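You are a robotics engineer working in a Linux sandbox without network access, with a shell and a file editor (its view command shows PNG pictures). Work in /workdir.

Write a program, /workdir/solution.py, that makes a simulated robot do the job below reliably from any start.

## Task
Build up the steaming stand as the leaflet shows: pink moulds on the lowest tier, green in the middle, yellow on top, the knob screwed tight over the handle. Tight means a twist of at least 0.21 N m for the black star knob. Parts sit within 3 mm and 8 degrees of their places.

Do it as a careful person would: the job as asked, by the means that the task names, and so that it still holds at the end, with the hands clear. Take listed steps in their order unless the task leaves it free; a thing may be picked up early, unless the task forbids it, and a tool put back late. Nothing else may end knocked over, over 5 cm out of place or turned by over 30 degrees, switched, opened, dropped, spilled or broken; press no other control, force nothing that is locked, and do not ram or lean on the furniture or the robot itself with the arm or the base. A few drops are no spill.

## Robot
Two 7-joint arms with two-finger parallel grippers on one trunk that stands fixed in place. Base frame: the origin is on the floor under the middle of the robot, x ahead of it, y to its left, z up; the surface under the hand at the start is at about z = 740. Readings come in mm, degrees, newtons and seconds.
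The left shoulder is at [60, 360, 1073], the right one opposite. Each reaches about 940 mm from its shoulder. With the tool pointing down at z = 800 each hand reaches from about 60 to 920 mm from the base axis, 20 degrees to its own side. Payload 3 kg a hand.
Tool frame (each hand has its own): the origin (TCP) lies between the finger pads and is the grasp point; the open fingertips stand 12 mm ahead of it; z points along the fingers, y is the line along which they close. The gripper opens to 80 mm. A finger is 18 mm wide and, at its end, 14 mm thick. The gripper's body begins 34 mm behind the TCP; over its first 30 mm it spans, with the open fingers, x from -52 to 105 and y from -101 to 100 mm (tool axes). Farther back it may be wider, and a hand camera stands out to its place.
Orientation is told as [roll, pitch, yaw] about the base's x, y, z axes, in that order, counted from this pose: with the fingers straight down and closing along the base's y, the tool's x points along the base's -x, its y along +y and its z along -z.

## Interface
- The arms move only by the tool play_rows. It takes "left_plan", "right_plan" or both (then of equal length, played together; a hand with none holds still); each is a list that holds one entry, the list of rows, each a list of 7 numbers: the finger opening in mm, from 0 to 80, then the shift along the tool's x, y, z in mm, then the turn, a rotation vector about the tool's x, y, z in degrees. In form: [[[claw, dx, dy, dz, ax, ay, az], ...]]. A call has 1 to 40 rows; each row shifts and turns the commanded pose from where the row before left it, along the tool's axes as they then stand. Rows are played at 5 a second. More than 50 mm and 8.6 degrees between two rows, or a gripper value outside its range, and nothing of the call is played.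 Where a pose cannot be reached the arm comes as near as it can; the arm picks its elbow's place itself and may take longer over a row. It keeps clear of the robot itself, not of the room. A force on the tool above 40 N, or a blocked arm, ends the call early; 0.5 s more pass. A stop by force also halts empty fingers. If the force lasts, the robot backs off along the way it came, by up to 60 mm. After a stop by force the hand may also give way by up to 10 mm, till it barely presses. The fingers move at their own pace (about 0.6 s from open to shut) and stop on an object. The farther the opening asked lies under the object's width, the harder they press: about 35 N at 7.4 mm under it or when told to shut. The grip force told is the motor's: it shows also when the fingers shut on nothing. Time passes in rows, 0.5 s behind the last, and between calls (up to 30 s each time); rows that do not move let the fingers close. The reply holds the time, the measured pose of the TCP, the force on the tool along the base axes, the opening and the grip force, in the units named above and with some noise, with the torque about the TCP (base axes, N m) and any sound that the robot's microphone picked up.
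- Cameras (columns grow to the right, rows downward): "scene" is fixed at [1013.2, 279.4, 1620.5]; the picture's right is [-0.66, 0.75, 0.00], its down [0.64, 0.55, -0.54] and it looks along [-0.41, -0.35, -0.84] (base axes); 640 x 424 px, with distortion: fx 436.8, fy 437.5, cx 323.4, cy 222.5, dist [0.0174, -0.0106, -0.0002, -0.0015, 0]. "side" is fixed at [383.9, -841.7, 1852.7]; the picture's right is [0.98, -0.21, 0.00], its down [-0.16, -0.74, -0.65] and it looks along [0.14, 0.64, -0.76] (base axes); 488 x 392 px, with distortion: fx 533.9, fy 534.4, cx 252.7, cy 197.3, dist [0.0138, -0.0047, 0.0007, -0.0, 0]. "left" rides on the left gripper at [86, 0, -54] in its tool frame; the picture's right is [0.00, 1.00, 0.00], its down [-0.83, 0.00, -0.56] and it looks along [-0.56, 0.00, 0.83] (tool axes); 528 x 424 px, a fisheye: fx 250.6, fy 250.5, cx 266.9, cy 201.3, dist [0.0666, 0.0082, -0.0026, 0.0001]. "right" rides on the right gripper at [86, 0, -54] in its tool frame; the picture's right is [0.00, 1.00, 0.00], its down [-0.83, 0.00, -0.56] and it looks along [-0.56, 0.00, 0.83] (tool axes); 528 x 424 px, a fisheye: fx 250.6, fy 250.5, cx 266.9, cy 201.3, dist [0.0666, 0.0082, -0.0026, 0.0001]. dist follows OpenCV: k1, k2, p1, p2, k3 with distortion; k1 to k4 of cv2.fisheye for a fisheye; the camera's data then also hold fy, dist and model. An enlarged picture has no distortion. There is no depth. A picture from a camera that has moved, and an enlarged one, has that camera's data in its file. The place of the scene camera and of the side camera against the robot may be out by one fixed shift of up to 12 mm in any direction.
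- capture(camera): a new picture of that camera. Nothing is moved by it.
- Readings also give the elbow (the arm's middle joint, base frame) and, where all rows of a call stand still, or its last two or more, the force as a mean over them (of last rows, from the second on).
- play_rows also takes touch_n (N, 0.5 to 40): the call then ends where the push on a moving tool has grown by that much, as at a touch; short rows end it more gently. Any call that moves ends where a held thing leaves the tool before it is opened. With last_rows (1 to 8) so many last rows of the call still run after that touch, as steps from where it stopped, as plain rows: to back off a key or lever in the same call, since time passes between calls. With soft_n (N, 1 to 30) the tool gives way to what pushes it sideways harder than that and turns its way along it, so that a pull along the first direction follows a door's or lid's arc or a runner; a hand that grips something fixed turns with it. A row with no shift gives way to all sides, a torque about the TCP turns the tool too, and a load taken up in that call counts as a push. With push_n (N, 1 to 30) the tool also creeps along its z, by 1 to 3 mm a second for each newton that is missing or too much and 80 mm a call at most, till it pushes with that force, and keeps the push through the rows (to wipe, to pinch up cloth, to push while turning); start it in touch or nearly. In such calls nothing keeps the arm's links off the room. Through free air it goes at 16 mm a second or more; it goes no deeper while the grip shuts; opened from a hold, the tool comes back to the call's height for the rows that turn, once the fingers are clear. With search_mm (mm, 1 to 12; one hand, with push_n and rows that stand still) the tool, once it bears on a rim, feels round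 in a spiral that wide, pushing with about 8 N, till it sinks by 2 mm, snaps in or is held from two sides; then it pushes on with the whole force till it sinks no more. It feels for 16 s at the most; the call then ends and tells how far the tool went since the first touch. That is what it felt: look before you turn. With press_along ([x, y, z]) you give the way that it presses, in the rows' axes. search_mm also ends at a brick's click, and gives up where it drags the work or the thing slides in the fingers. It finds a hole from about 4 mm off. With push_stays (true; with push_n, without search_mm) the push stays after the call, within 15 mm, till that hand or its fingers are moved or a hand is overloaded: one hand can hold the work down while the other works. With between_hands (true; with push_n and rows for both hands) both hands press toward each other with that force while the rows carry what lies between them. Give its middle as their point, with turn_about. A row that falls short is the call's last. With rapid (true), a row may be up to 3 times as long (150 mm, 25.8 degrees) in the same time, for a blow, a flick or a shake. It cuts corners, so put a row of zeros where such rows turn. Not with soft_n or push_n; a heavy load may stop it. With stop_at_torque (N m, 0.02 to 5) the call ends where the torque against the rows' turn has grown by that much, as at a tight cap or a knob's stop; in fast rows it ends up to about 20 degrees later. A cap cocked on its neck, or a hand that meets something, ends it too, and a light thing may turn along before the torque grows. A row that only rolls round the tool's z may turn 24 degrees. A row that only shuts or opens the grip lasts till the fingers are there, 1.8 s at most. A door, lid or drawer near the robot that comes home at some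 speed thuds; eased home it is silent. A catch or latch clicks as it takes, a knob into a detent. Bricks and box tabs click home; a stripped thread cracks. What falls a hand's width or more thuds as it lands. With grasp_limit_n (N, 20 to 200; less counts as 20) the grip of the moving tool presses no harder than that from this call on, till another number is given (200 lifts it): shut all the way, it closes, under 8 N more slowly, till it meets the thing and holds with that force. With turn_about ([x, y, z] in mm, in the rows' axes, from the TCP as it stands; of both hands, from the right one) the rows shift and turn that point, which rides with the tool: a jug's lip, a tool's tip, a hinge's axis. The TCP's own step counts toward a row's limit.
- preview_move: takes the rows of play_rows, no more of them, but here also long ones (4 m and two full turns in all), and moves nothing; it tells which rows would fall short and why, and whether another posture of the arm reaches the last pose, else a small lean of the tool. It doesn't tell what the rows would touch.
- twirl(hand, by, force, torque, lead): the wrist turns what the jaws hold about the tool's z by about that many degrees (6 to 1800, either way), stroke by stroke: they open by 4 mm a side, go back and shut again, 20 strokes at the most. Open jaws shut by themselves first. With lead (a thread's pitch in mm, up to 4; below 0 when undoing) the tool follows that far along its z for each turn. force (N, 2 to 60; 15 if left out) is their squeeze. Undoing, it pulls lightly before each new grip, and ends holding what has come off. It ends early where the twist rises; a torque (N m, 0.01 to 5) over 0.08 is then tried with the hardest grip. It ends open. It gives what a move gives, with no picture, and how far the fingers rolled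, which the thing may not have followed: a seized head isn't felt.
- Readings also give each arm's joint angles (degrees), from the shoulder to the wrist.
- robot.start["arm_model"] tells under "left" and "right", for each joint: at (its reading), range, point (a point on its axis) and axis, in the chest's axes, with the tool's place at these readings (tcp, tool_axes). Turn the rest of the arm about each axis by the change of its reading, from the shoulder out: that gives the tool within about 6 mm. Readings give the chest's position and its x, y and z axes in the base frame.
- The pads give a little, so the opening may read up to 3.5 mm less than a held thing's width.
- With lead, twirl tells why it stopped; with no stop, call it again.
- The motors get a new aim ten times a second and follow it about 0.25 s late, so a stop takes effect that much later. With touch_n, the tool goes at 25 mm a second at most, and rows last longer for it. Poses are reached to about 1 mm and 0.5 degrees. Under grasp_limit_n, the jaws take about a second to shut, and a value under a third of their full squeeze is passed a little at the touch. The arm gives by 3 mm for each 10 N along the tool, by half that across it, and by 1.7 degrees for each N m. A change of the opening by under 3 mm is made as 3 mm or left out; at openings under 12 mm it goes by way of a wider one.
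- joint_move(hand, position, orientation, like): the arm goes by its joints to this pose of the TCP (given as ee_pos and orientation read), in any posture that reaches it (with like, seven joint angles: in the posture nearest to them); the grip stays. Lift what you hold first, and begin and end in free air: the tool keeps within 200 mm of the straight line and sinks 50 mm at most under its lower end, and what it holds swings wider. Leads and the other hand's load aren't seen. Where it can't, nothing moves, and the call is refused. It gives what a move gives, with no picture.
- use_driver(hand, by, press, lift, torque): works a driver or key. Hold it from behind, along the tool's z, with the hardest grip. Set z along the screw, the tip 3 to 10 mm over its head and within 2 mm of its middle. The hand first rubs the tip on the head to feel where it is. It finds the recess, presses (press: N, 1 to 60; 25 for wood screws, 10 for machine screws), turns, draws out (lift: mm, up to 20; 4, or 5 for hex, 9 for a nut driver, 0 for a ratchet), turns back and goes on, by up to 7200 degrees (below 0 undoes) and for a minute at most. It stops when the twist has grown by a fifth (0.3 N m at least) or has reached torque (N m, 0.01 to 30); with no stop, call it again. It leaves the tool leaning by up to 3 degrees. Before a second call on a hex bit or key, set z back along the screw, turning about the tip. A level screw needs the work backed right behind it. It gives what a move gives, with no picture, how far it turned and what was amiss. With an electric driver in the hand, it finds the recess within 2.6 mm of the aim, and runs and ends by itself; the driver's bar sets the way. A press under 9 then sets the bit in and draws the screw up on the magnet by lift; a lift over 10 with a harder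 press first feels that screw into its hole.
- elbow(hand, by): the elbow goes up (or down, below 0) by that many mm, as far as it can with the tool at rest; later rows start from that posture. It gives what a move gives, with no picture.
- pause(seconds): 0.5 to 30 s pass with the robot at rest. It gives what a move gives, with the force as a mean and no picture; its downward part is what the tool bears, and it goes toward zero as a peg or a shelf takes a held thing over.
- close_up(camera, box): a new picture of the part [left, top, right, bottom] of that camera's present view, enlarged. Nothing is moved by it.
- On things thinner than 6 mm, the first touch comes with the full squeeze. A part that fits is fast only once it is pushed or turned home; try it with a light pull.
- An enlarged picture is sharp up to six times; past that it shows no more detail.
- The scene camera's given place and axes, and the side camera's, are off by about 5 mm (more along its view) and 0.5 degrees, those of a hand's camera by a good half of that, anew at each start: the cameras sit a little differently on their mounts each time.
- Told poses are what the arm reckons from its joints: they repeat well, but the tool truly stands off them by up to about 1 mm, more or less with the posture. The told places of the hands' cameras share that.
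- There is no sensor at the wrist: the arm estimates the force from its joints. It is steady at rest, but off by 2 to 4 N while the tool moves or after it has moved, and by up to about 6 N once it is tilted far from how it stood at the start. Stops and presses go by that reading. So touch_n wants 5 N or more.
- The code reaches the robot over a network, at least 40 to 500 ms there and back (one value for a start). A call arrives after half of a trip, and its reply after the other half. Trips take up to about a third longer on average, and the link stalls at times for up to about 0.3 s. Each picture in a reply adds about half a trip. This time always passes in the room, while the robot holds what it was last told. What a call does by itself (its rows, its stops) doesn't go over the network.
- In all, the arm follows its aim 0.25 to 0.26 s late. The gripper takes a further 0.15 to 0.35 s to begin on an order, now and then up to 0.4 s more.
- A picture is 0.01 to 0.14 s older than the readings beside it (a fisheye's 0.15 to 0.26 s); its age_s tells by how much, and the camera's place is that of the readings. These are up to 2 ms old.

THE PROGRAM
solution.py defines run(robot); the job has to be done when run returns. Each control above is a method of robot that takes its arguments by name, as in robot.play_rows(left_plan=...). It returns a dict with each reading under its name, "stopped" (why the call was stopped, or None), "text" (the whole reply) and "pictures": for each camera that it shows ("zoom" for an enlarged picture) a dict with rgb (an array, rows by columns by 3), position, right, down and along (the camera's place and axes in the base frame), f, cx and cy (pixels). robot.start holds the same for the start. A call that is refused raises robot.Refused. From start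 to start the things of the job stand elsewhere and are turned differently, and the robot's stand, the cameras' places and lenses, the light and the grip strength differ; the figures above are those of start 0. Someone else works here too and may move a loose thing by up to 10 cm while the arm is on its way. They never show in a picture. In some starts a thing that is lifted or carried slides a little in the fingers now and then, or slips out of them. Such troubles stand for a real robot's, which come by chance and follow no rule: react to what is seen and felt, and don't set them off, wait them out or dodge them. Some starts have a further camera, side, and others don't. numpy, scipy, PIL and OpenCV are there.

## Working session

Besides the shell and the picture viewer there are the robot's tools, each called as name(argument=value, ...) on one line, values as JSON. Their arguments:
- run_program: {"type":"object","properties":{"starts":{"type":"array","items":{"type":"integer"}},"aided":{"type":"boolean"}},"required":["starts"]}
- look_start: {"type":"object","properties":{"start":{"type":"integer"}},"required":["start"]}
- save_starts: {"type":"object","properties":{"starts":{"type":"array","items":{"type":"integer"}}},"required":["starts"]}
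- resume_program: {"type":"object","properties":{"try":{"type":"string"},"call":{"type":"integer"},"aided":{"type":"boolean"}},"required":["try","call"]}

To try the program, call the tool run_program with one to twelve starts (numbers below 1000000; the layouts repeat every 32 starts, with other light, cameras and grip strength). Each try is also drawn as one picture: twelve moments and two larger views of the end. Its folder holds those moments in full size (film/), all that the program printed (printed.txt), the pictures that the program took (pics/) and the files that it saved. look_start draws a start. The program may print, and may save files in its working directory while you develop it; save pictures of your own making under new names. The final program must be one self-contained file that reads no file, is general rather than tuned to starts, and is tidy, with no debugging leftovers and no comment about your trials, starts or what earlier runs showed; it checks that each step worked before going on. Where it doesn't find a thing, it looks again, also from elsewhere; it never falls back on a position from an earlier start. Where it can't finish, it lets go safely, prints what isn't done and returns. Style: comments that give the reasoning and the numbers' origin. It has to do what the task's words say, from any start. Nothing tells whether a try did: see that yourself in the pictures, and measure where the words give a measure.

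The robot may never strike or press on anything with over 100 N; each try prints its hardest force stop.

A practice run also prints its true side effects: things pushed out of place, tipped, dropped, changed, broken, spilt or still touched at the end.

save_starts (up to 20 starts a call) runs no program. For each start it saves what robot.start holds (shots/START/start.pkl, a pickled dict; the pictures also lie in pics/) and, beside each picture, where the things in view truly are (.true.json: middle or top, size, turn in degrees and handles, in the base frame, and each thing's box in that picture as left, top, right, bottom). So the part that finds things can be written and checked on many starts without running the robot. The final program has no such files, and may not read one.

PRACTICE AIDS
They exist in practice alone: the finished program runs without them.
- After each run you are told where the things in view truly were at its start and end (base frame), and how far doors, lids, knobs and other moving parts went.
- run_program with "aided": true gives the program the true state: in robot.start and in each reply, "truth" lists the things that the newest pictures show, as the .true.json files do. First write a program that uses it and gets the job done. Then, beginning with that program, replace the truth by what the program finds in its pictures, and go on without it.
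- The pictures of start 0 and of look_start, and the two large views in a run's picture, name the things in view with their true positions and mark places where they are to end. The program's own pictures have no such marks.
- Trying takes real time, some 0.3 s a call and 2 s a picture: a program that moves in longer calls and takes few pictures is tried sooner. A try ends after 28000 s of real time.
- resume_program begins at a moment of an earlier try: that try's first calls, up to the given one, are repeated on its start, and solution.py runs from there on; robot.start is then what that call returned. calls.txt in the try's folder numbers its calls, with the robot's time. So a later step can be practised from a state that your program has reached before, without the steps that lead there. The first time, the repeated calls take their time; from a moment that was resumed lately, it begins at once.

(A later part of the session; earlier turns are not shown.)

resume_program(try="045_start17", call=302, aided=true)

```text
start 17: the program ran to its end; ended at 2623 s after 721 calls; force stops 0; side effects: none; picture: runs/046_start17/film.png
truly, at the start (base frame, mm): steaming stand base middle [665.0, -23.0, 837.0], turned -86.0 degrees; pink nest mould middle [555.0, 140.0, 753.0], turned -99.0 degrees; pink nest mould middle [462.0, -235.0, 753.0], turned -173.0 degrees; pink nest mould middle [718.0, 205.0, 753.0], turned -144.0 degrees; pink nest mould middle [549.0, -280.0, 753.0], turned -172.0 degrees; steaming tier middle [833.0, 74.0, 763.0], turned -90.0 degrees; green nest mould middle [428.0, 115.0, 753.0], turned -8.0 degrees; green nest mould middle [463.0, 9.0, 753.0], turned 29.0 degrees; green nest mould middle [640.0, -166.0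, 753.0], turned 74.0 degrees; green nest mould middle [855.0, 243.0, 753.0], turned -27.0 degrees; steaming tier middle [856.0, -162.0, 763.0], turned -91.0 degrees; yellow nest mould middle [494.0, 218.0, 753.0], turned 90.0 degrees; yellow nest mould middle [633.0, -267.0, 753.0], turned 58.0 degrees; yellow nest mould middle [841.0, -292.0, 753.0], turned 33.0 degrees; yellow nest mould middle [679.0, 118.0, 753.0], turned 90.0 degrees; wooden lifting handle middle [549.0, -39.0, 747.0], turned -95.0 degrees
truly, at the end (base frame, mm): steaming stand base middle [692.0, -7.0, 837.0], turned -88.0 degrees; pink nest mould middle [733.0, -46.0, 775.0], turned -102.0 degrees; pink nest mould middle [652.0, 32.0, 775.0], turned 11.0 degrees; pink nest mould middle [732.0, 34.0, 775.0], turned 14.0 degrees; pink nest mould middle [654.0, -49.0, 775.0], turned 136.0 degrees; steaming tier middle [692.0, -7.0, 883.0], turned -3.0 degrees; green nest mould middle [651.0, 31.0, 821.0], turned -81.0 degrees; green nest mould middle [734.0, -45.0, 821.0], turned -125.0 degrees; green nest mould middle [654.0, -48.0, 821.0], turned -78.0 degrees; green nest mould middle [731.0, 35.0, 821.0], turned -1.0 degrees; steaming tier middle [692.0, -7.0, 837.0], turned -87.0 degrees; yellow nest mould middle [650.0, -45.0, 867.0], turned 2.0 degrees; yellow nest mould middle [655.0, 35.0, 867.0], turned 159.0 degrees; yellow nest mould middle [734.0, 30.0, 867.0], turned 140.0 degrees; yellow nest mould middle [730.0, -50.0, 867.0], turned 1.0 degrees; wooden lifting handle middle [693.0, -8.0, 913.0], turned 90.0 degrees
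[1502s c617] Setback: the fingers met something on their way down to the green mould.
[1563s c639] Setback: the fingers met something on their way down to the green mould.
[1637s c666] Setback: the fingers met something on their way down to the green mould.
[1895s c775] Setback: a yellow mould does not seem to sit in its ring.
[2610s c1020] result None
```

```bash
cd /workdir; grep -E "^==|^shape|^search|AROUND|PRINT|^right|face |^twirl|^twist|SOUND|CALL (joint|elbow)|NEWPLACE" runs/046_start17/log.txt | grep -v "== advance" | sed -E 's/^shape (.)[a-z]* \[[^]]*\]/ \1/; s/share //; s/ +/ /g' | awk '/^ [pgy] /{printf "%s |",$0; s=1; next} {if(s)print ""; s=0; print}' | cut -c1-420 | head -120
```

```text
== free_hands c302 t=0
== inspect c306 t=714
 AROUND shapes315 [(44, 32), (-60, 62), (-135, 62), (149, 63)] green [729, -44, 828] t30; green [725, 35, 827] t16; green [644, 29, 827] t22; green [640, -93, 767] t72; yellow [721, 40, 872] t22
 y 0.99 lean 20.55 off [-0.58 -0.15 5.37] | y 0.98 lean 0.78 off [ 1.19 -1.2 0.23] | y 0.97 lean 1.09 off [ 1.08 -0.48 0.24] | y 0.98 lean 1.37 off [ 0.82 -1.96 0.49] |
search yellow 0.98 waist [721.99 39.31 877.01] axis [ 0.34 -0.09 0.93] lean 20.8
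 face 0.93 True
 face 0.5 True
 g 0.92 lean 22.02 off [-1.54 -1.78 5.59] | g 0.18 lean 26.02 off [ -8.67 -14.19 -37.85] | g 0.91 lean 27.59 off [-0.12 -0.4 4.81] | g 0.86 lean 16.53 off [-1.19 0.03 6.08] |
search green 0.91 waist [645.29 28.61 830.53] axis [0.35 0.07 0.93] lean 20.81
search green 0.96 waist [638.23 -98.64 768.4 ] axis [-0.25 -0.92 0.3 ] lean 72.41
 face 0.48 True
search green 0.9 waist [734.34 -43.47 824.22] axis [0.65 0.1 0.75] lean 41.17
 face 0.58 True
search green 0.84 waist [724.45 34.13 827.6 ] axis [ 0.63 -0.19 0.75] lean 41.43
 p 0.87 lean 0.78 off [1.7 0.11 0.2 ] | p 0.91 lean 1.98 off [ 1.57 -0.13 -0.69] | p 0.9 lean 0.28 off [ 1.75 -1.77 -0.11] | p 0.92 lean 1.37 off [ 1.88 -1.69 -0.41] |
== right c317 t=745 ('yellow mould', array([715.99, 40.95, 860.65]))
== locate c317 t=745 [721.99 39.31 877.01] yellow
 AROUND shapes326 [(44, 22), (-75, 62), (-135, 62), (134, 62)] green [729, -44, 828] t30; green [725, 35, 827] t16; green [644, 29, 827] t22; yellow [721, 40, 872] t22
search yellow 0.99 waist [722.44 39.45 876.84] axis [ 0.37 -0.1 0.92] lean 22.38
 face 0.93 True
 face 0.6 True
right [722.44 39.45 879.84 361. 0. ] axis in tool [ 0.37 0.11 -0.92]
== inspect c336 t=798
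 AROUND shapes345 [(44, 32), (-60, 62), (-135, 62), (149, 62)] green [729, -44, 828] t30; green [725, 35, 827] t16; green [644, 29, 827] t22; green [640, -93, 767] t72
 y 0.01 lean 25.1 off [ -4.58 -12.53 -34.94] | y 0.98 lean 1.38 off [ 1.36 -1.3 0.29] | y 0.97 lean 0.66 off [ 1.61 -0.84 0.2 ] | y 0.98 lean 0.57 off [ 0.99 -1.97 0.27] | g 0.92 lean 21.08 off [-1.16 -2.13 5.59] | g 0.19 lean 30.47 off [-14.84 -11.78 -37.24] | g 0.91 lean 27.1 off [-0.24 0.06 5.1 ] | g 0.9 lean 13.03 off [-0.44 -0.76 5.69] |
search green 0.92 waist [645.32 28.88 831.29] axis [0.38 0.06 0.92] lean 22.4
search green 0.97 waist [638.49 -99.06 768.22] axis [-0.24 -0.92 0.31] lean 72.05
search green 0.91 waist [731.34 -44.76 829.43] axis [0.52 0.08 0.85] lean 31.87
 face 0.6 True
search green 0.9 waist [725.54 34.85 831.32] axis [0.18 0.16 0.97] lean 13.95
 face 0.99 True
 face 0.35 False
 p 0.85 lean 2.18 off [2.57 0.19 0.07] | p 0.89 lean 1.41 off [ 2.09 -0.31 -0.54] | p 0.89 lean 0.7 off [ 1.84 -1.49 0.03] | p 0.91 lean 1.08 off [ 1.88 -2.6 -0.49] |
== relay c345 t=816 ('yellow mould', array([643.15, 26.33, 854. ]))
== pick c345 t=816 right ('yellow mould', array([643.15, 26.33, 854. ]))
== relay c356 t=848 ('yellow mould', array([656.39, -52.56, 854. ]))
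== pick c356 t=848 left ('yellow mould', array([656.39, -52.56, 854. ]))
== relay c368 t=881 ('yellow mould', array([735.29, -39.32, 854. ]))
== pick c368 t=881 right ('yellow mould', array([735.29, -39.32, 854. ]))
== relay c380 t=914 ('tier', array([689.22, -6.49, 860. ]))
== pick c380 t=914 right ('tier', array([689.22, -6.49, 860. ]))
== inspect c392 t=943
 AROUND shapes401 [(149, 62), (-134, 62), (-60, 62), (44, 32)] green [728, -44, 827] t30; green [725, 35, 827] t16; green [644, 29, 827] t22; green [640, -94, 767] t72
 g 0.97 lean 21.55 off [-2.45 -0.09 6. ] | g 0.35 lean 30.61 off [ -1.39 -9.56 -39.52] | g 0.97 lean 19.24 off [-1.49 0.55 8.64] | g 0.98 lean 12.66 off [-1.6 -0.38 5.13] |
search green 0.98 waist [638.9 -98.54 767.97] axis [-0.25 -0.92 0.3 ] lean 72.52
 face 0.48 True
search green 0.97 waist [644.71 28.4 831.72] axis [0.38 0.05 0.93] lean 22.22
search green 0.96 waist [731.55 -43.58 833.26] axis [ 0.42 -0.02 0.91] lean 25.14
 face 0.55 True
search green 0.98 waist [725.32 34.74 830.8 ] axis [0.21 0.1 0.97] lean 13.29
 face 0.97 True
 p 0.85 lean 1.03 off [ 0.48 1.73 -1.18] | p 0.94 lean 0.64 off [ 0.31 0.75 -0.29] | p 0.98 lean 0.36 off [0.41 0.19 0.39] | p 0.96 lean 2.01 off [ 0.69 -0.35 -0.47] |
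== right c401 t=962 ('green mould', array([724.12, -43.2 , 817.42]))
== locate c401 t=962 [731.55 -43.58 833.26] green
 AROUND shapes410 [(44, 32), (-60, 62), (-135, 62), (134, 62)] green [728, -44, 827] t30; green [725, 35, 827] t16
search green 0.97 waist [730.8 -44.14 831.86] axis [0.5 0.05 0.86] lean 30.26
 face 0.94 True
 face 0.58 True
right [731.76 -44.97 834.58 319. -25. ] axis in tool [-0.05 -0.37 -0.93]
== inspect c420 t=1013
 AROUND shapes429 [(44, 32), (-59, 62), (-135, 62), (149, 62)] green [725, 35, 826] t16; green [644, 29, 826] t22; green [640, -94, 767] t72
 g 0.98 lean 20.92 off [-2.1 -0.33 5.2 ] | g 0.33 lean 15.79 off [-11.84 -10.07 -40.59] | g 0.15 lean 28.65 off [ 0.06 -5.16 -42.88] | g 0.97 lean 14.28 off [-1.05 -0.93 5.08] |
search green 0.98 waist [644.66 29.42 831.05] axis [0.37 0.06 0.93] lean 22.14
 face 0.95 True
search green 0.98 waist [638.76 -98.57 768.05] axis [-0.25 -0.91 0.32] lean 71.52
 face 0.48 True
search green 0.97 waist [725.67 35.04 830.64] axis [0.2 0.15 0.97] lean 14.59
 face 0.98 True
 p 0.83 lean 1.27 off [ 1.27 0.8 -0.55] | p 0.94 lean 0.24 off [ 0.51 -0.23 -0.29] | p 0.98 lean 0.96 off [ 0.61 -0.76 0.19] | p 0.97 lean 1.88 off [ 1.03 -1.77 0.19] |
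== right c429 t=1033 ('green mould', array([638.14, 28.41, 814.84]))
== locate c429 t=1033 [644.66 29.42 831.05] green
 AROUND shapes438 [(149, 62), (-135, 62), (-44, 62), (-45, 62)] green [725, 35, 826] t16; green [644, 29, 826] t22
search green 0.99 waist [645.42 29.51 830.6 ] axis [0.38 0.04 0.92] lean 22.6
right [644.8 29.44 833.54 186. -12. ] axis in tool [-0.57 0. -0.82]
== inspect c448 t=1083
 AROUND shapes457 [(149, 62), (-135, 62), (-59, 62), (44, 32)] green [725, 35, 826] t17; green [640, -94, 767] t72
 g 0.0 lean 25.3 off [ -0.23 -4.1 -42.18] | g 0.35 lean 33.03 off [ -1.82 -9.65 -39.7 ] | g 0.0 lean 33.94 off [ 1.67 -4.58 -41.83] | g 0.96 lean 14.16 off [-0.46 -0.52 4.19] |
search green 0.98 waist [638.33 -99. 768.39] axis [-0.23 -0.91 0.35] lean 69.63
 face -0.32 False
 face 0.5 True
search green 0.96 waist [726.14 35.06 829.64] axis [0.24 0.13 0.96] lean 15.95
 face 0.98 True
 p 0.81 lean 0.73 off [ 1.04 1.28 -0.41] | p 0.96 lean 1.98 off [-0.39 -0.26 0.35] | p 0.98 lean 0.38 off [ 0.13 -0.38 0.15] | p 0.94 lean 0.1 off [ 0.76 -0.69 -0.02] |
== right c457 t=1102 ('green mould', array([721.89, 32.81, 812.81]))
== locate c457 t=1102 [726.14 35.06 829.64] green
 AROUND shapes466 [(44, 32), (-75, 62), (-134, 62), (134, 62)] green [725, 35, 826] t17
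search green 0.97 waist [726.65 35.43 830.23] axis [0.26 0.16 0.95] lean 17.45
 face 0.96 True
 face 0.36 True
 face 0.38 True
right [726.65 35.43 833.23 200. 0. ] axis in tool [-0.29 0.06 -0.95]
== inspect c476 t=1151
 AROUND shapes485 [(44, 32), (-59, 62), (-135, 62), (149, 62)] green [640, -94, 767] t72
 g 0.0 lean 30.4 off [ 1.94 -5.35 -41.54] | g 0.31 lean 18.98 off [-11.12 -9.01 -40.78] | g 0.0 lean 32.54 off [ -0.16 -0.17 -40.46] | g 0.0 lean 28.22 off [ 1.54 -5.45 -41.83] |
search green 0.98 waist [639.11 -99.11 768.36] axis [-0.21 -0.92 0.33] lean 70.5
 face 0.51 True
 p 0.89 lean 1.26 off [0.36 0.71 0.51] | p 0.96 lean 0.15 off [ 0.11 0.14 -0.14] | p 0.97 lean 0.81 off [ 0.32 -0.89 -0.18] | p 0.94 lean 0.52 off [ 0.61 -1.53 -0.11] |
== right c485 t=1172 ('green mould', array([642.87, -83.05, 762.52]))
== locate c485 t=1172 [639.11 -99.11 768.36] green
 AROUND shapes494 [(134, 47), (-135, 47), (-45, 47), (44, 32)] green [640, -94, 767] t72
search green 0.97 waist [639.16 -98.7 767.89] axis [-0.23 -0.92 0.31] lean 71.85
 face 0.81 True
 face 0.57 True
right [ 638.58 -100.74 770.01 74. 45. ] axis in tool [-0.45 0.03 -0.89]
== inspect c507 t=1241
 NEWPLACE c509 t=1246 green nest mould [ 360. -300. 753.] tilt 0 nearest old 134.61
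 AROUND shapes516 [(44, 32), (-60, 62), (-135, 62), (149, 62)] 
 g 0.0 lean 32.14 off [ 3.31 -2.31 -41.28] | g 0.0 lean 26.98 off [ -1.04 1. -41. ] | g 0.0 lean 32.29 off [ 0.92 -0.58 -40.22] | g 0.0 lean 28.24 off [ -5.05 -0.45 -40.32] | p 0.89 lean 1.0 off [0.63 0.72 0.49] | p 0.96 lean 0.17 off [0.39 0.13 0.08] | p 0.98 lean 0.77 off [ 0.72 -1.28 -0.04] | p 0.94 lean 0.17 off [ 0.55 -1.6 -0.07] |
== right c516 t=1261 ('yellow mould', array([422.5, 40. , 757.5]))
== locate c516 t=1261 [440. 40. 757.5] yellow
 AROUND shapes525 [(149, 47), (-134, 47), (-45, 48), (44, 47)] 
search yellow 1.0 waist [439.43 38.21 757.9 ] axis [0.02 0.02 1. ] lean 1.9
 face 0.66 True
 face 0.65 True
 face 0.67 True
 face 0.69 True
== right c525 t=1281 ('green mould', array([ 462.5, -240. , 757.5]))
== locate c525 t=1281 [ 480. -240. 757.5] green
 AROUND shapes534 [(29, 47), (-45, 47), (-135, 47), (134, 47)] 
search green 0.99 waist [ 479.05 -239.76 757.99] axis [ 0. -0.03 1. ] lean 1.74
```

View /workdir/runs/046_start17/film.png

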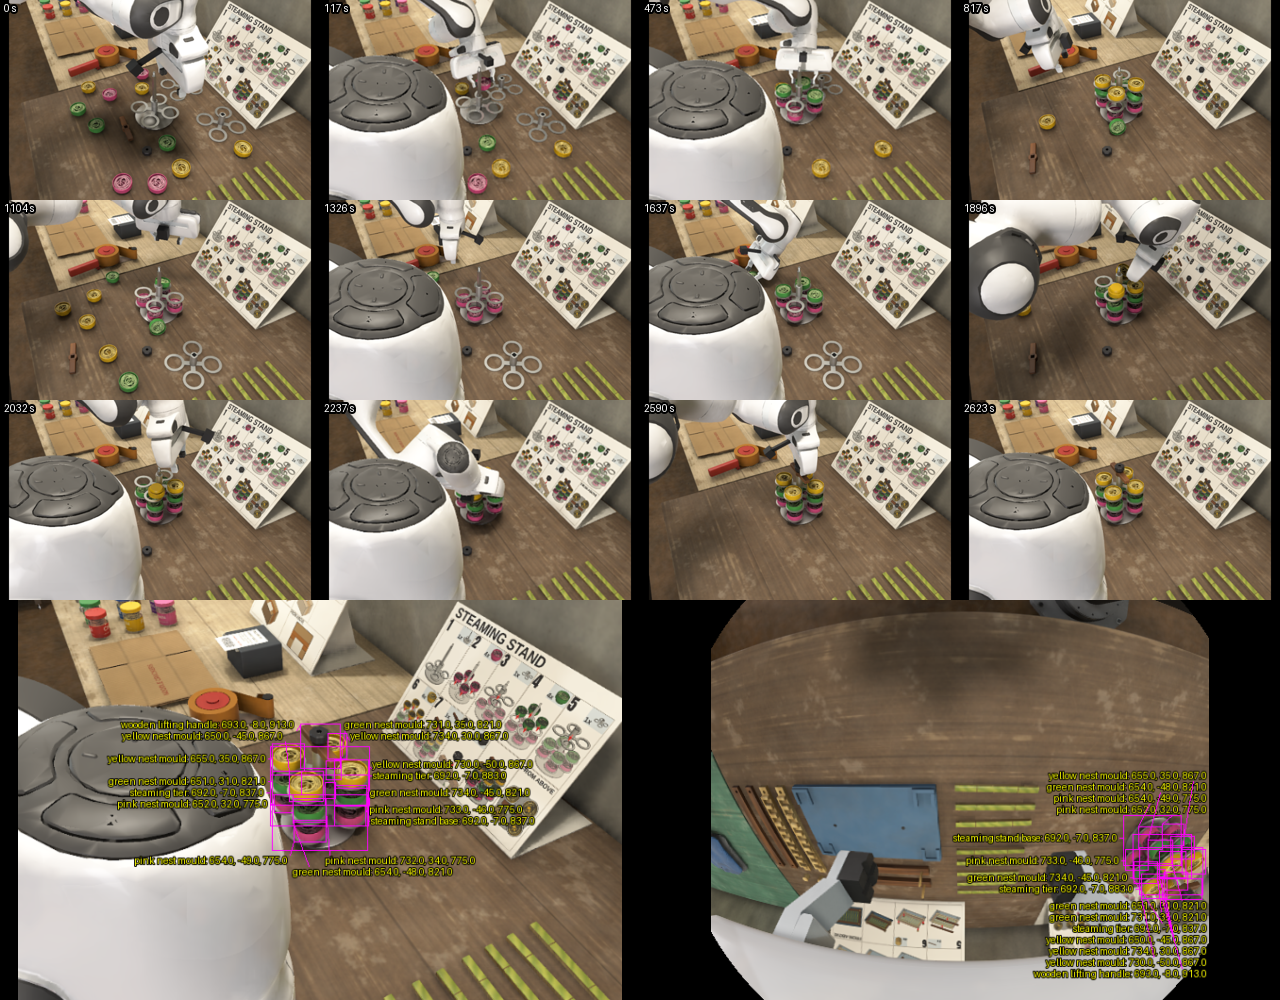

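```bash
cd /workdir; awk '/== advance c60[0-9]|== advance c61[0-3]/{f=1} f' runs/046_start17/log.txt | grep -E "^==|PRINT|play|^fit.*mould 1|CALL" | head -64 | cut -c1-190
```

```text
== advance c613 t=1493
== pick c613 t=1493 left ('green mould', array([600.34, 238.32, 740.  ]))
  play c614 left 12  -> [602.5  238.5  820.06 179.82  44.8 ] w 63.6 F [ 2.3 -0.8 -0.4] J [-18  56  37  82 -18  95  23] 
fit 50 left green mould 1 m 1.0 s 1.0 at [599.98 238.52 740.  ] yaw 0.0 lean 0.0 d [-0.36 -1.05  0.  ]
  play c616 left 5  -> [602.1  238.6  806.86 179.89  45.  ] w 63.6 F [ 4.3 -2.2  2.4] J [-17  58  36  81 -18  95  24] 
  play c617 left 5 {'touch_n': 7.0} -> [602.6  238.   775.36 180.32  45.  ] w 63.6 F [ 2.2 -2.5  0.9] J [-16  61  35  80 -18  92  24] stopped in row 1 (left hand): TOUCH
PRINT Setback: the fingers met something on their way down to the green mould.
== free_hands c618 t=1502
  play c619 left 9  -> [601.8  239.   995.36 180.48  45.1 ] w 63.6 F [ 3.1 -0.4  0.6] J [-20  43  41  78 -10 111  24] 
  play c620 left 12  -> [ 381.9   500.8  1050.86  179.6     0.1 ] w 79.9 F [ 3.8 -1.9 -0.4] J [-46 -37  22 154  14  62 -36] 
  play c621 right 23  -> [643.1   19.9  985.2  329.97  25.2 ] w 79.5 F [-0.7 -0.4 -1.9] J [ -2  36  49  96 -59  63 -80] 
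== inspect c623 t=1515
  play c624 right 14  -> [762.3   63.5  978.7  404.88  14.5 ] w 79.5 F [-1.1 -0.2 -0.8] J [   1   65   60   57  -53   67 -177] 
  play c626 right 18  -> [ 782.2  -162.1   905.4   299.95  -14.8 ] w 79.5 F [-1.5 -0.1  0.3] J [-18  64  53  65 -33  73 -93] 
  play c628 right 14  -> [ 563.5 -134.6  904.2  225.3  -15.1] w 79.5 F [1.2 0.1 0.1] J [-30  19  51 136 -23  20  -7] 
  play c630 right 22  -> [536.2  83.6 904.7 150.  -15. ] w 79.5 F [-0.7 -1.4 -0.6] J [-80 -51 117 105  40  50  53] 
  play c633 right 28  -> [641.4   21.2  984.6  329.96  25.1 ] w 79.5 F [ 0.   1.4 -1.8] J [-108  -32  140  100   -4   45 -109] 
== advance c634 t=1546
== pick c634 t=1546 left ('green mould', array([599.98, 238.52, 740.  ]))
  play c635 right 24  -> [ 379.1 -500.1 1049.   180.    -0.1] w 79.5 F [ 0.   1.2 -0.6] J [-146   56  129  152  -42   76   12] 
  play c636 left 14  -> [603.6  239.8  820.16 180.14  52.8 ] w 63.6 F [ 3.3 -0.7  1.3] J [-14  62  35  71 -16 107  23] 
fit 60 left green mould 1 m 1.0 s 1.0 at [599.87 238.44 740.  ] yaw -0.0 lean 0.0 d [-0.12 -1.33 -0.  ]
  play c638 left 5  -> [602.1  238.8  805.56 180.1   53.  ] w 63.6 F [ 2.  -0.6  0.9] J [-13  64  34  70 -16 106  23] 
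  play c639 left 5 {'touch_n': 7.0} -> [603.   238.1  780.96 180.12  53.  ] w 63.6 F [ 0.4 -1.5 -0.4] J [-12  66  33  68 -16 104  22] stopped in row 1 (left hand): TOUCH
PRINT Setback: the fingers met something on their way down to the green mould.
== free_hands c640 t=1563
  play c641 left 9  -> [602.1  239.6  995.16 180.1   53.  ] w 63.6 F [ 3.4 -1.1 -0.1] J [-15  49  38  68  -8 122  25] 
  play c642 right 5  -> [ 380.1 -500.6 1049.9  180.     0.2] w 79.5 F [-0.3  0.9 -0.1] J [-146   56  129  152  -42   76   12] 
  play c643 right 5  -> [ 380.1 -500.6 1049.9  180.     0.2] w 79.5 F [-0.3  0.9 -0.1] J [-146   56  129  152  -42   76   12] 
   CALL joint_move {'hand': 'right', 'position': [380.0, -500.0, 1050.0], 'orientation': [0, 0, 0], 'like': [-8.083443157642318, -35.799798517170075, -14.930687628890482, 154.83924923791113,
  play c645 left 12  -> [ 381.    500.   1049.36  179.9    -0.  ] w 79.9 F [ 0.9 -3.2 -1.3] J [-44 -36  20 154  14  61 -35] 
  play c646 left 5  -> [ 381.1   500.   1049.36  179.9    -0.  ] w 79.9 F [ 1.  -3.2 -1.2] J [-44 -36  20 154  14  61 -35] 
   CALL joint_move {'hand': 'left', 'position': [380.0, 500.0, 1050.0], 'orientation': [0, 0, 0], 'like': [-9.540387962635775, -35.571348946918434, -13.518870648739508, 154.8580582816636, -9
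  play c648 right 18  -> [677.2  -3.1 984.8 284.9  25.1] w 79.5 F [-1.2 -1.6 -1.2] J [ 29  41  10  71 -30  80 -59] 
== inspect c650 t=1590
  play c651 right 20  -> [762.1   63.7  979.8  405.07  15.  ] w 79.5 F [-1.6 -1.5  1.2] J [  10   56   37   60  -31   59 -183] 
  play c653 right 18  -> [ 781.6 -162.4  903.8  300.1  -15.2] w 79.5 F [-0.1  1.8  0.4] J [  -3   53   24   66   -5   68 -105] 
  play c655 right 14  -> [ 564.   -133.9   904.3   225.27  -15.2 ] w 79.5 F [ 0.9 -0.8  0.9] J [  7  12  16 136   7  18 -29] 
  play c657 right 18  -> [537.3   83.2  904.5  149.65 -14.9 ] w 79.5 F [ 0.1  0.6 -0.4] J [ 45  28   0 106 -21  44  91] 
  play c660 right 26  -> [678.4  -3.6 984.6 285.1  25. ] w 79.5 F [ 0.7 -0.3 -2.4] J [ 26  42  16  71 -34  81 -58] 
== advance c661 t=1621
== pick c661 t=1621 left ('green mould', array([599.87, 238.44, 740.  ]))
  play c662 right 18  -> [ 378.9 -499.6 1049.5  179.9   -0. ] w 79.5 F [ 0.1  2.3 -0.2] J [-15 -35  -8 155  -5  60 -19] 
  play c663 left 14  -> [601.2  238.7  819.46 179.95  45.  ] w 63.6 F [ 2.3 -0.5  0.4] J [ 7 49  4 82  5 93  9] 
fit 71 left green mould 1 m 1.0 s 1.0 at [599.63 238.35 740.  ] yaw -0.0 lean 0.0 d [-0.24 -1.34 -0.  ]
  play c665 left 5  -> [602.2  238.   806.76 179.97  45.2 ] w 63.6 F [ 2.8 -0.8  1.6] J [ 7 50  4 82  5 93  9] 
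  play c666 left 5 {'touch_n': 7.0} -> [601.5  238.4  776.16 179.97  45.2 ] w 63.6 F [ 1.8 -0.9  0.5] J [ 7 54  4 80  5 90  9] stopped in row 1 (left hand): TOUCH
PRINT Setback: the fingers met something on their way down to the green mould.
== free_hands c667 t=1637
  play c668 left 9  -> [600.3  238.9  995.26 180.04  45.  ] w 63.6 F [ 1.5 -2.4 -1.2] J [  6  35   4  79   6 110  11] 
  play c669 left 12  -> [ 379.6   499.   1049.86  180.1    -0.1 ] w 79.9 F [ 2.8 -1.5  0.9] J [-10 -36 -13 155  -9  60 -16] 
  play c670 right 29  -> [667.9   18.6  984.6  374.98  25.  ] w 79.5 F [-1.9 -1.  -0.8] J [  15   26   18  105  -30   29 -141] 
== inspect c672 t=1650
  play c673 right 8  -> [761.7   63.4  979.5  405.02  14.8 ] w 79.5 F [-0.9  0.4 -0.3] J [  14   53   29   60  -23   57 -186] 
  play c675 right 18  -> [ 780.2 -162.5  904.1  300.   -15. ] w 79.5 F [-0.5  1.8 -1. ] J [   1   51   17   67    2   68 -108] 
  play c677 right 14  -> [ 564.4  -134.2   904.3   225.05  -15.3 ] w 79.5 F [ 0.2  0.  -1.6] J [ 16  12   9 136  13  18 -33] 
  play c679 right 18  -> [535.4   82.9  903.8  150.02 -14.9 ] w 79.5 F [ 0.   0.4 -0.6] J [ 54  28  -9 107 -15  43  87] 
  play c682 right 33  -> [666.7   17.9  985.9  374.94  25.4 ] w 79.5 F [-0.3 -1.4 -1.6] J [   6   28   28  104  -38   31 -136] 
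== advance c683 t=1681
== pick c683 t=1681 right ('green mould', array([600.95, 237.88, 740.  ]))
  play c684 right 11  -> [597.8  237.4  820.1  370.02  52.7 ] w 63.6 F [-1.8  1.6 -0.5] J [ 50  56   1  78 -88  31 -65] 
fit 83 right green mould 1 m 1.0 s 1.0 at [600.59 237.74 740.  ] yaw 0.0 lean 0.0 d [-0.35 -1.39 -0.  ]
  play c686 right 5  -> [599.   236.4  806.4  369.92  52.7 ] w 63.6 F [-2.8 -0.3  0.3] J [ 50  58   0  76 -89  31 -64] 
  play c687 right 5 {'touch_n': 7.0} -> [597.9 237.6 765.7 369.9  53.2] w 63.6 F [-1.5 -0.3  1.1] J [ 51  63  -1  72 -91  31 -61] 
```

```bash
cd /workdir; awk '/PRINT Setback: a yellow/{f=1} f' runs/046_start17/log.txt | grep -E "^==|^shape|^search|AROUND|PRINT|^right|^twirl|^twist|SOUND|CALL (joint|elbow)|NEWPLACE" | grep -v "== advance" | sed -E 's/^shape (.)[a-z]* \[[^]]*\]/ \1/; s/share //; s/ +/ /g; s/ off \[[^ ]* ?[^ ]* [^ ]* ([^ ]*) ?\]/ \1/' | awk '/^ [pgy] /{printf "%s |",$0; s=1; next} {if(s)print ""; s=0; print}' | cut -c1-330 | head -60; grep -B22 "PRINT Setback: a yellow" runs/046_start17/log.txt | grep -E "mould end|mould off|WATCH|play" | cut -c1-200
```

```text
PRINT Setback: a yellow mould does not seem to sit in its ring.
== free_hands c776 t=1895
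== inspect c780 t=1906
 AROUND shapes789 [(44, 32), (-59, 62), (-135, 62), (149, 62)] yellow [664, -42, 876] t180; yellow [729, 37, 873] t29
 y 0.96 lean 7.87 3.83 | y 0.98 lean 0.26 -0.11 | y 0.97 lean 28.53 5.73 | y 0.19 lean 23.38 -40.52 |
search yellow 0.98 waist [663.74 -42.26 871.04] axis [ 0.05 0.03 -1. ] lean 176.75
search yellow 0.97 waist [730.11 35.3 877.09] axis [ 0.24 -0.41 0.88] lean 28.41
 g 0.97 lean 1.01 0.17 | g 0.95 lean 4.11 -0.41 | g 0.94 lean 1.65 -1.22 | g 0.9 lean 2.01 -0.5 | p 0.91 lean 4.41 0.28 | p 0.93 lean 2.77 -0.54 | p 0.92 lean 1.21 -0.47 | p 0.92 lean 3.01 -1.71 |
== right c791 t=1937 ('yellow mould', array([725.97, 42.52, 861.7 ]))
== locate c791 t=1937 [730.11 35.3 877.09] yellow
 AROUND shapes800 [(44, 22), (-75, 62), (-135, 63), (134, 62)] yellow [664, -42, 876] t180; yellow [729, 37, 873] t29
search yellow 0.98 waist [729.74 34.86 877.1 ] axis [ 0.26 -0.41 0.87] lean 29.19
right [729.67 35.48 880.03 97. -12. ] axis in tool [-0.61 0.21 -0.76]
== inspect c811 t=1992
 AROUND shapes820 [(-45, 33), (60, 63), (135, 63), (-149, 62)] yellow [664, -42, 876] t180
 y 0.96 lean 11.62 2.22 | y 0.96 lean 0.57 0.18 | y 0.02 lean 15.32 -39.65 | y 0.01 lean 23.98 -42.16 |
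search yellow 0.97 waist [663.49 -43.41 870.13] axis [ 0.05 -0.01 -1. ] lean 177.26
 g 0.95 lean 1.19 -0.44 | g 0.9 lean 0.9 -0.41 | g 0.73 lean 3.22 0.02 | g 0.91 lean 0.58 -0.2 |
search green 0.76 waist [733.68 -42.9 820.16] axis [ 0.07 0.11 -0.99] lean 172.48
 p 0.87 lean 1.64 -1.47 | p 0.93 lean 2.11 -0.31 | p 0.89 lean 3.0 -1.47 | p 0.86 lean 3.79 0.18 |
== right c820 t=2011 ('yellow mould', array([662.69, -43.15, 887.61]))
== locate c820 t=2011 [663.49 -43.41 870.13] yellow
 AROUND shapes829 [(-149, 62), (135, 62), (45, 62), (-44, 32)] yellow [664, -42, 876] t180
search yellow 0.97 waist [662.96 -42.94 870.03] axis [-0. -0.02 -1. ] lean 178.59
right [661.85 -43.56 880.18 209. -25. ] axis in tool [ 0.43 -0.02 0.9 ]
== inspect c840 t=2066
 NEWPLACE c842 t=2069 yellow nest mould [546. 195. 753.] tilt 0 nearest old 57.8
 AROUND shapes849 [(-149, 62), (135, 63), (60, 63), (-44, 32)] 
 y 0.0 lean 26.84 -41.9 | y 0.97 lean 1.05 0.06 | y 0.0 lean 32.02 -37.62 | y 0.0 lean 26.67 -41.88 | g 0.97 lean 1.98 0.01 | g 0.92 lean 0.54 -0.13 | g 0.81 lean 3.01 -0.69 | g 0.93 lean 0.24 -0.02 | p 0.91 lean 1.15 -0.5 | p 0.95 lean 1.08 -0.59 | p 0.91 lean 4.15  | p 0.91 lean 1.19  |
== right c849 t=2084 ('yellow mould', array([422.5, 40. , 757.5]))
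== locate c849 t=2084 [440. 40. 757.5] yellow
 AROUND shapes858 [(-44, 47), (45, 47), (135, 47), (-149, 48)] 
search yellow 0.99 waist [438.67 42.27 758.25] axis [ 0.01 -0.01 1. ] lean 1.07
== right c858 t=2104 ('yellow mould', array([502.5, 180. , 757.5]))
== locate c858 t=2104 [520. 180. 757.5] yellow
 AROUND shapes867 [(-134, 47), (135, 47), (45, 48), (-44, 47)] 
search yellow 0.99 waist [545.7 194.47 757.82] axis [-0. -0. 1.] lean 0.1
== pick c867 t=2123 right ('yellow mould', array([545.7 , 194.47, 740. ]))
== pick c884 t=2169 left ('yellow mould', array([438.67, 42.27, 740. ]))
== pick c901 t=2208 left ('yellow mould', array([380., 140., 740.]))
== inspect c917 t=2245
 AROUND shapes926 [(-44, 32), (60, 62), (135, 62), (-149, 62)] 
 y 0.97 lean 1.14 0.31 | y 0.97 lean 1.48 0.08 | y 0.97 lean 0.4 0.12 | y 0.97 lean 0.52 0.13 | g 0.95 lean 0.61 -0.6 | g 0.92 lean 7.37 0.55 | g 0.81 lean 7.29  | g 0.92 lean 2.63 -0.4 | p 0.87 lean 2.55 -1.58 | p 0.93 lean 0.39 -0.29 | p 0.89 lean 0.22 -0.87 | p 0.9 lean 20.37 -4.28 |
== pick c926 t=2265 right ('handle', array([360., -80., 740.]))
== slide_on c933 t=2289 right
== inspect c955 t=2349
 AROUND shapes964 [(149, 62), (-134, 62), (-60, 62), (44, 32)] 
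 y 0.99 lean 0.94 0.39 | y 0.99 lean 0.14 -0.06 | y 0.98 lean 0.45 0.01 | y 0.99 lean 0.64  | g 0.95 lean 1.7  | g 0.95 lean 2.54 -0.44 | g 0.95 lean 0.18 -1.17 | g 0.93 lean 2.49 -0.11 | p 0.89 lean 1.96 -0.73 | p 0.92 lean 0.34 -0.25 | p 0.92 lean 2.4 -0.33 | p 0.94 lean 1.54 -0.94 |
== pick c964 t=2368 right ('knob', array([ 571.77, -161.48, 740. ]))
== screw_down c975 t=2394 right
twirl 45.1 {'stopped': None, 'clock': 2457.6, 'fingers rolled': 1000.0, 'strokes': 7}
twirl 45.1 {'stopped': None, 'clock': 2523.2, 'fingers rolled': 1000.0, 'strokes': 7}
twirl 45.1 {'stopped': None, 'clock': 2546.9, 'fingers rolled': 115.0, 'strokes': 3}
twist 0.46 0.16
== inspect c1011 t=2592
 AROUND shapes1020 [(149, 62), (-135, 62), (-60, 62), (44, 32)] 
 y 0.99 lean 0.8 0.38 | y 0.98 lean 0.03 -0.03 | y 0.98 lean 0.55 -0.17 | y 0.98 lean 0.27 -0.04 | g 0.95 lean 1.44 -0.22 | g 0.95 lean 3.67 -0.48 | g 0.94 lean 0.67 -0.93 | g 0.94 lean 2.38 -0.3 | p 0.89 lean 1.96 -0.72 | p 0.92 lean 1.37 -0.58 | p 0.91 lean 0.85 -0.33 | p 0.94 lean 1.18 -1.34 |
PRINT result None
== free_hands c1021 t=2610
   WATCH c767 base [691.  -7.] -86.0 tier:z883 t0 y0 | tier:z837 t0 y1
mould off [-0.88  0.42 44.94]
  play c768 right 5 {'touch_n': 7.0} -> [734.5  -46.6  891.1  129.78  25.1 ] w 52.5 F [-0.5  1.2  1.3] J [24 55 -8 61 31 77 58] 
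   WATCH c769 BAD base [691.  -7.] -86.0 tier:z883 t0 y0 | tier:z837 t0 y1 | y0:dz11 t0 dyaw-142
mould off [-0.15 -0.58 10.08]
  play c770 right 5 {'touch_n': 7.0} -> [734.3  -47.   883.5  129.16  25.8 ] w 52.5 F [-2.6  0.4  0.9] J [24 55 -8 62 32 76 58] 
  play c771 right 8 {'touch_n': 7.0} -> [735.   -45.9  881.3  129.16  25.8 ] w 52.5 F [-2.8  0.9  1.2] J [24 55 -8 62 32 76 58] 
mould end [0.25 0.46 0.3 ]
  play c772 right 1  -> [734.7  -45.9  881.6  129.21  25.5 ] w 63.6 F [-1.5  1.5  1. ] J [24 55 -8 62 32 75 58] 
  play c773 right 1  -> [734.8  -45.9  881.4  129.21  25.5 ] w 63.6 F [-1.4  1.5  0.9] J [24 55 -8 62 32 75 58] 
  play c774 right 6  -> [734.8  -45.8  936.5  129.21  25.5 ] w 63.6 F [-1.1  0.9  0.3] J [24 51 -8 60 31 80 60] 
   WATCH c775 BAD base [691.  -7.] -86.0 tier:z883 t0 y-5 | tier:z837 t0 y1 | y3:dz9 t180 dyaw-31 | y1:dz6 t29 dyaw59 | y0:dz0 t0 dyaw-10
```

```bash
cd /workdir; ls dev dev/src dev/tails; wc -l dev/src/*.py; cat dev/build.sh; ls runs | tail -8
```

```text
dev:
ba.py
ba2.pkl
ba2.py
bak
build.sh
core.py
det.pkl
dims.py
dry.sh
ed.py
ev.sh
fake.py
fake2.py
hand.py
kin.py
knobs.pkl
knobs.py
lib0.py
meas.py
meas2.py
mj
mont.py
mounts.pkl
replay.py
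sheet.py
src
t_arm.py
t_askew.py
t_cal.py
t_col.py
t_cov.py
t_det.py
t_mask.py
t_mould.py
t_plan.py
t_seated.py
t_stand.py
t_tex.py
tails
util.py

dev/src:
10_parts.py
20_motion.py
30_vision.py
40_job.py

dev/tails:
debug.py
exp.py
gather.py
rec.py
t2.py
t3.py
t4.py
t6.py
t7.py
t8.py
  117 dev/src/10_parts.py
  361 dev/src/20_motion.py
  530 dev/src/30_vision.py
  807 dev/src/40_job.py
 1815 total
#!/bin/bash
# build.sh [tails...]
cd /workdir
cat dev/src/*.py > dev/core.py
cp dev/core.py solution.py
for t in "$@"; do cat dev/tails/$t.py >> solution.py; done
python3 -c "import ast;ast.parse(open('solution.py').read())" && wc -l solution.py
043_start6
044_start11
044_start6
045_start15
045_start17
045_start19
045_start21
046_start17
```

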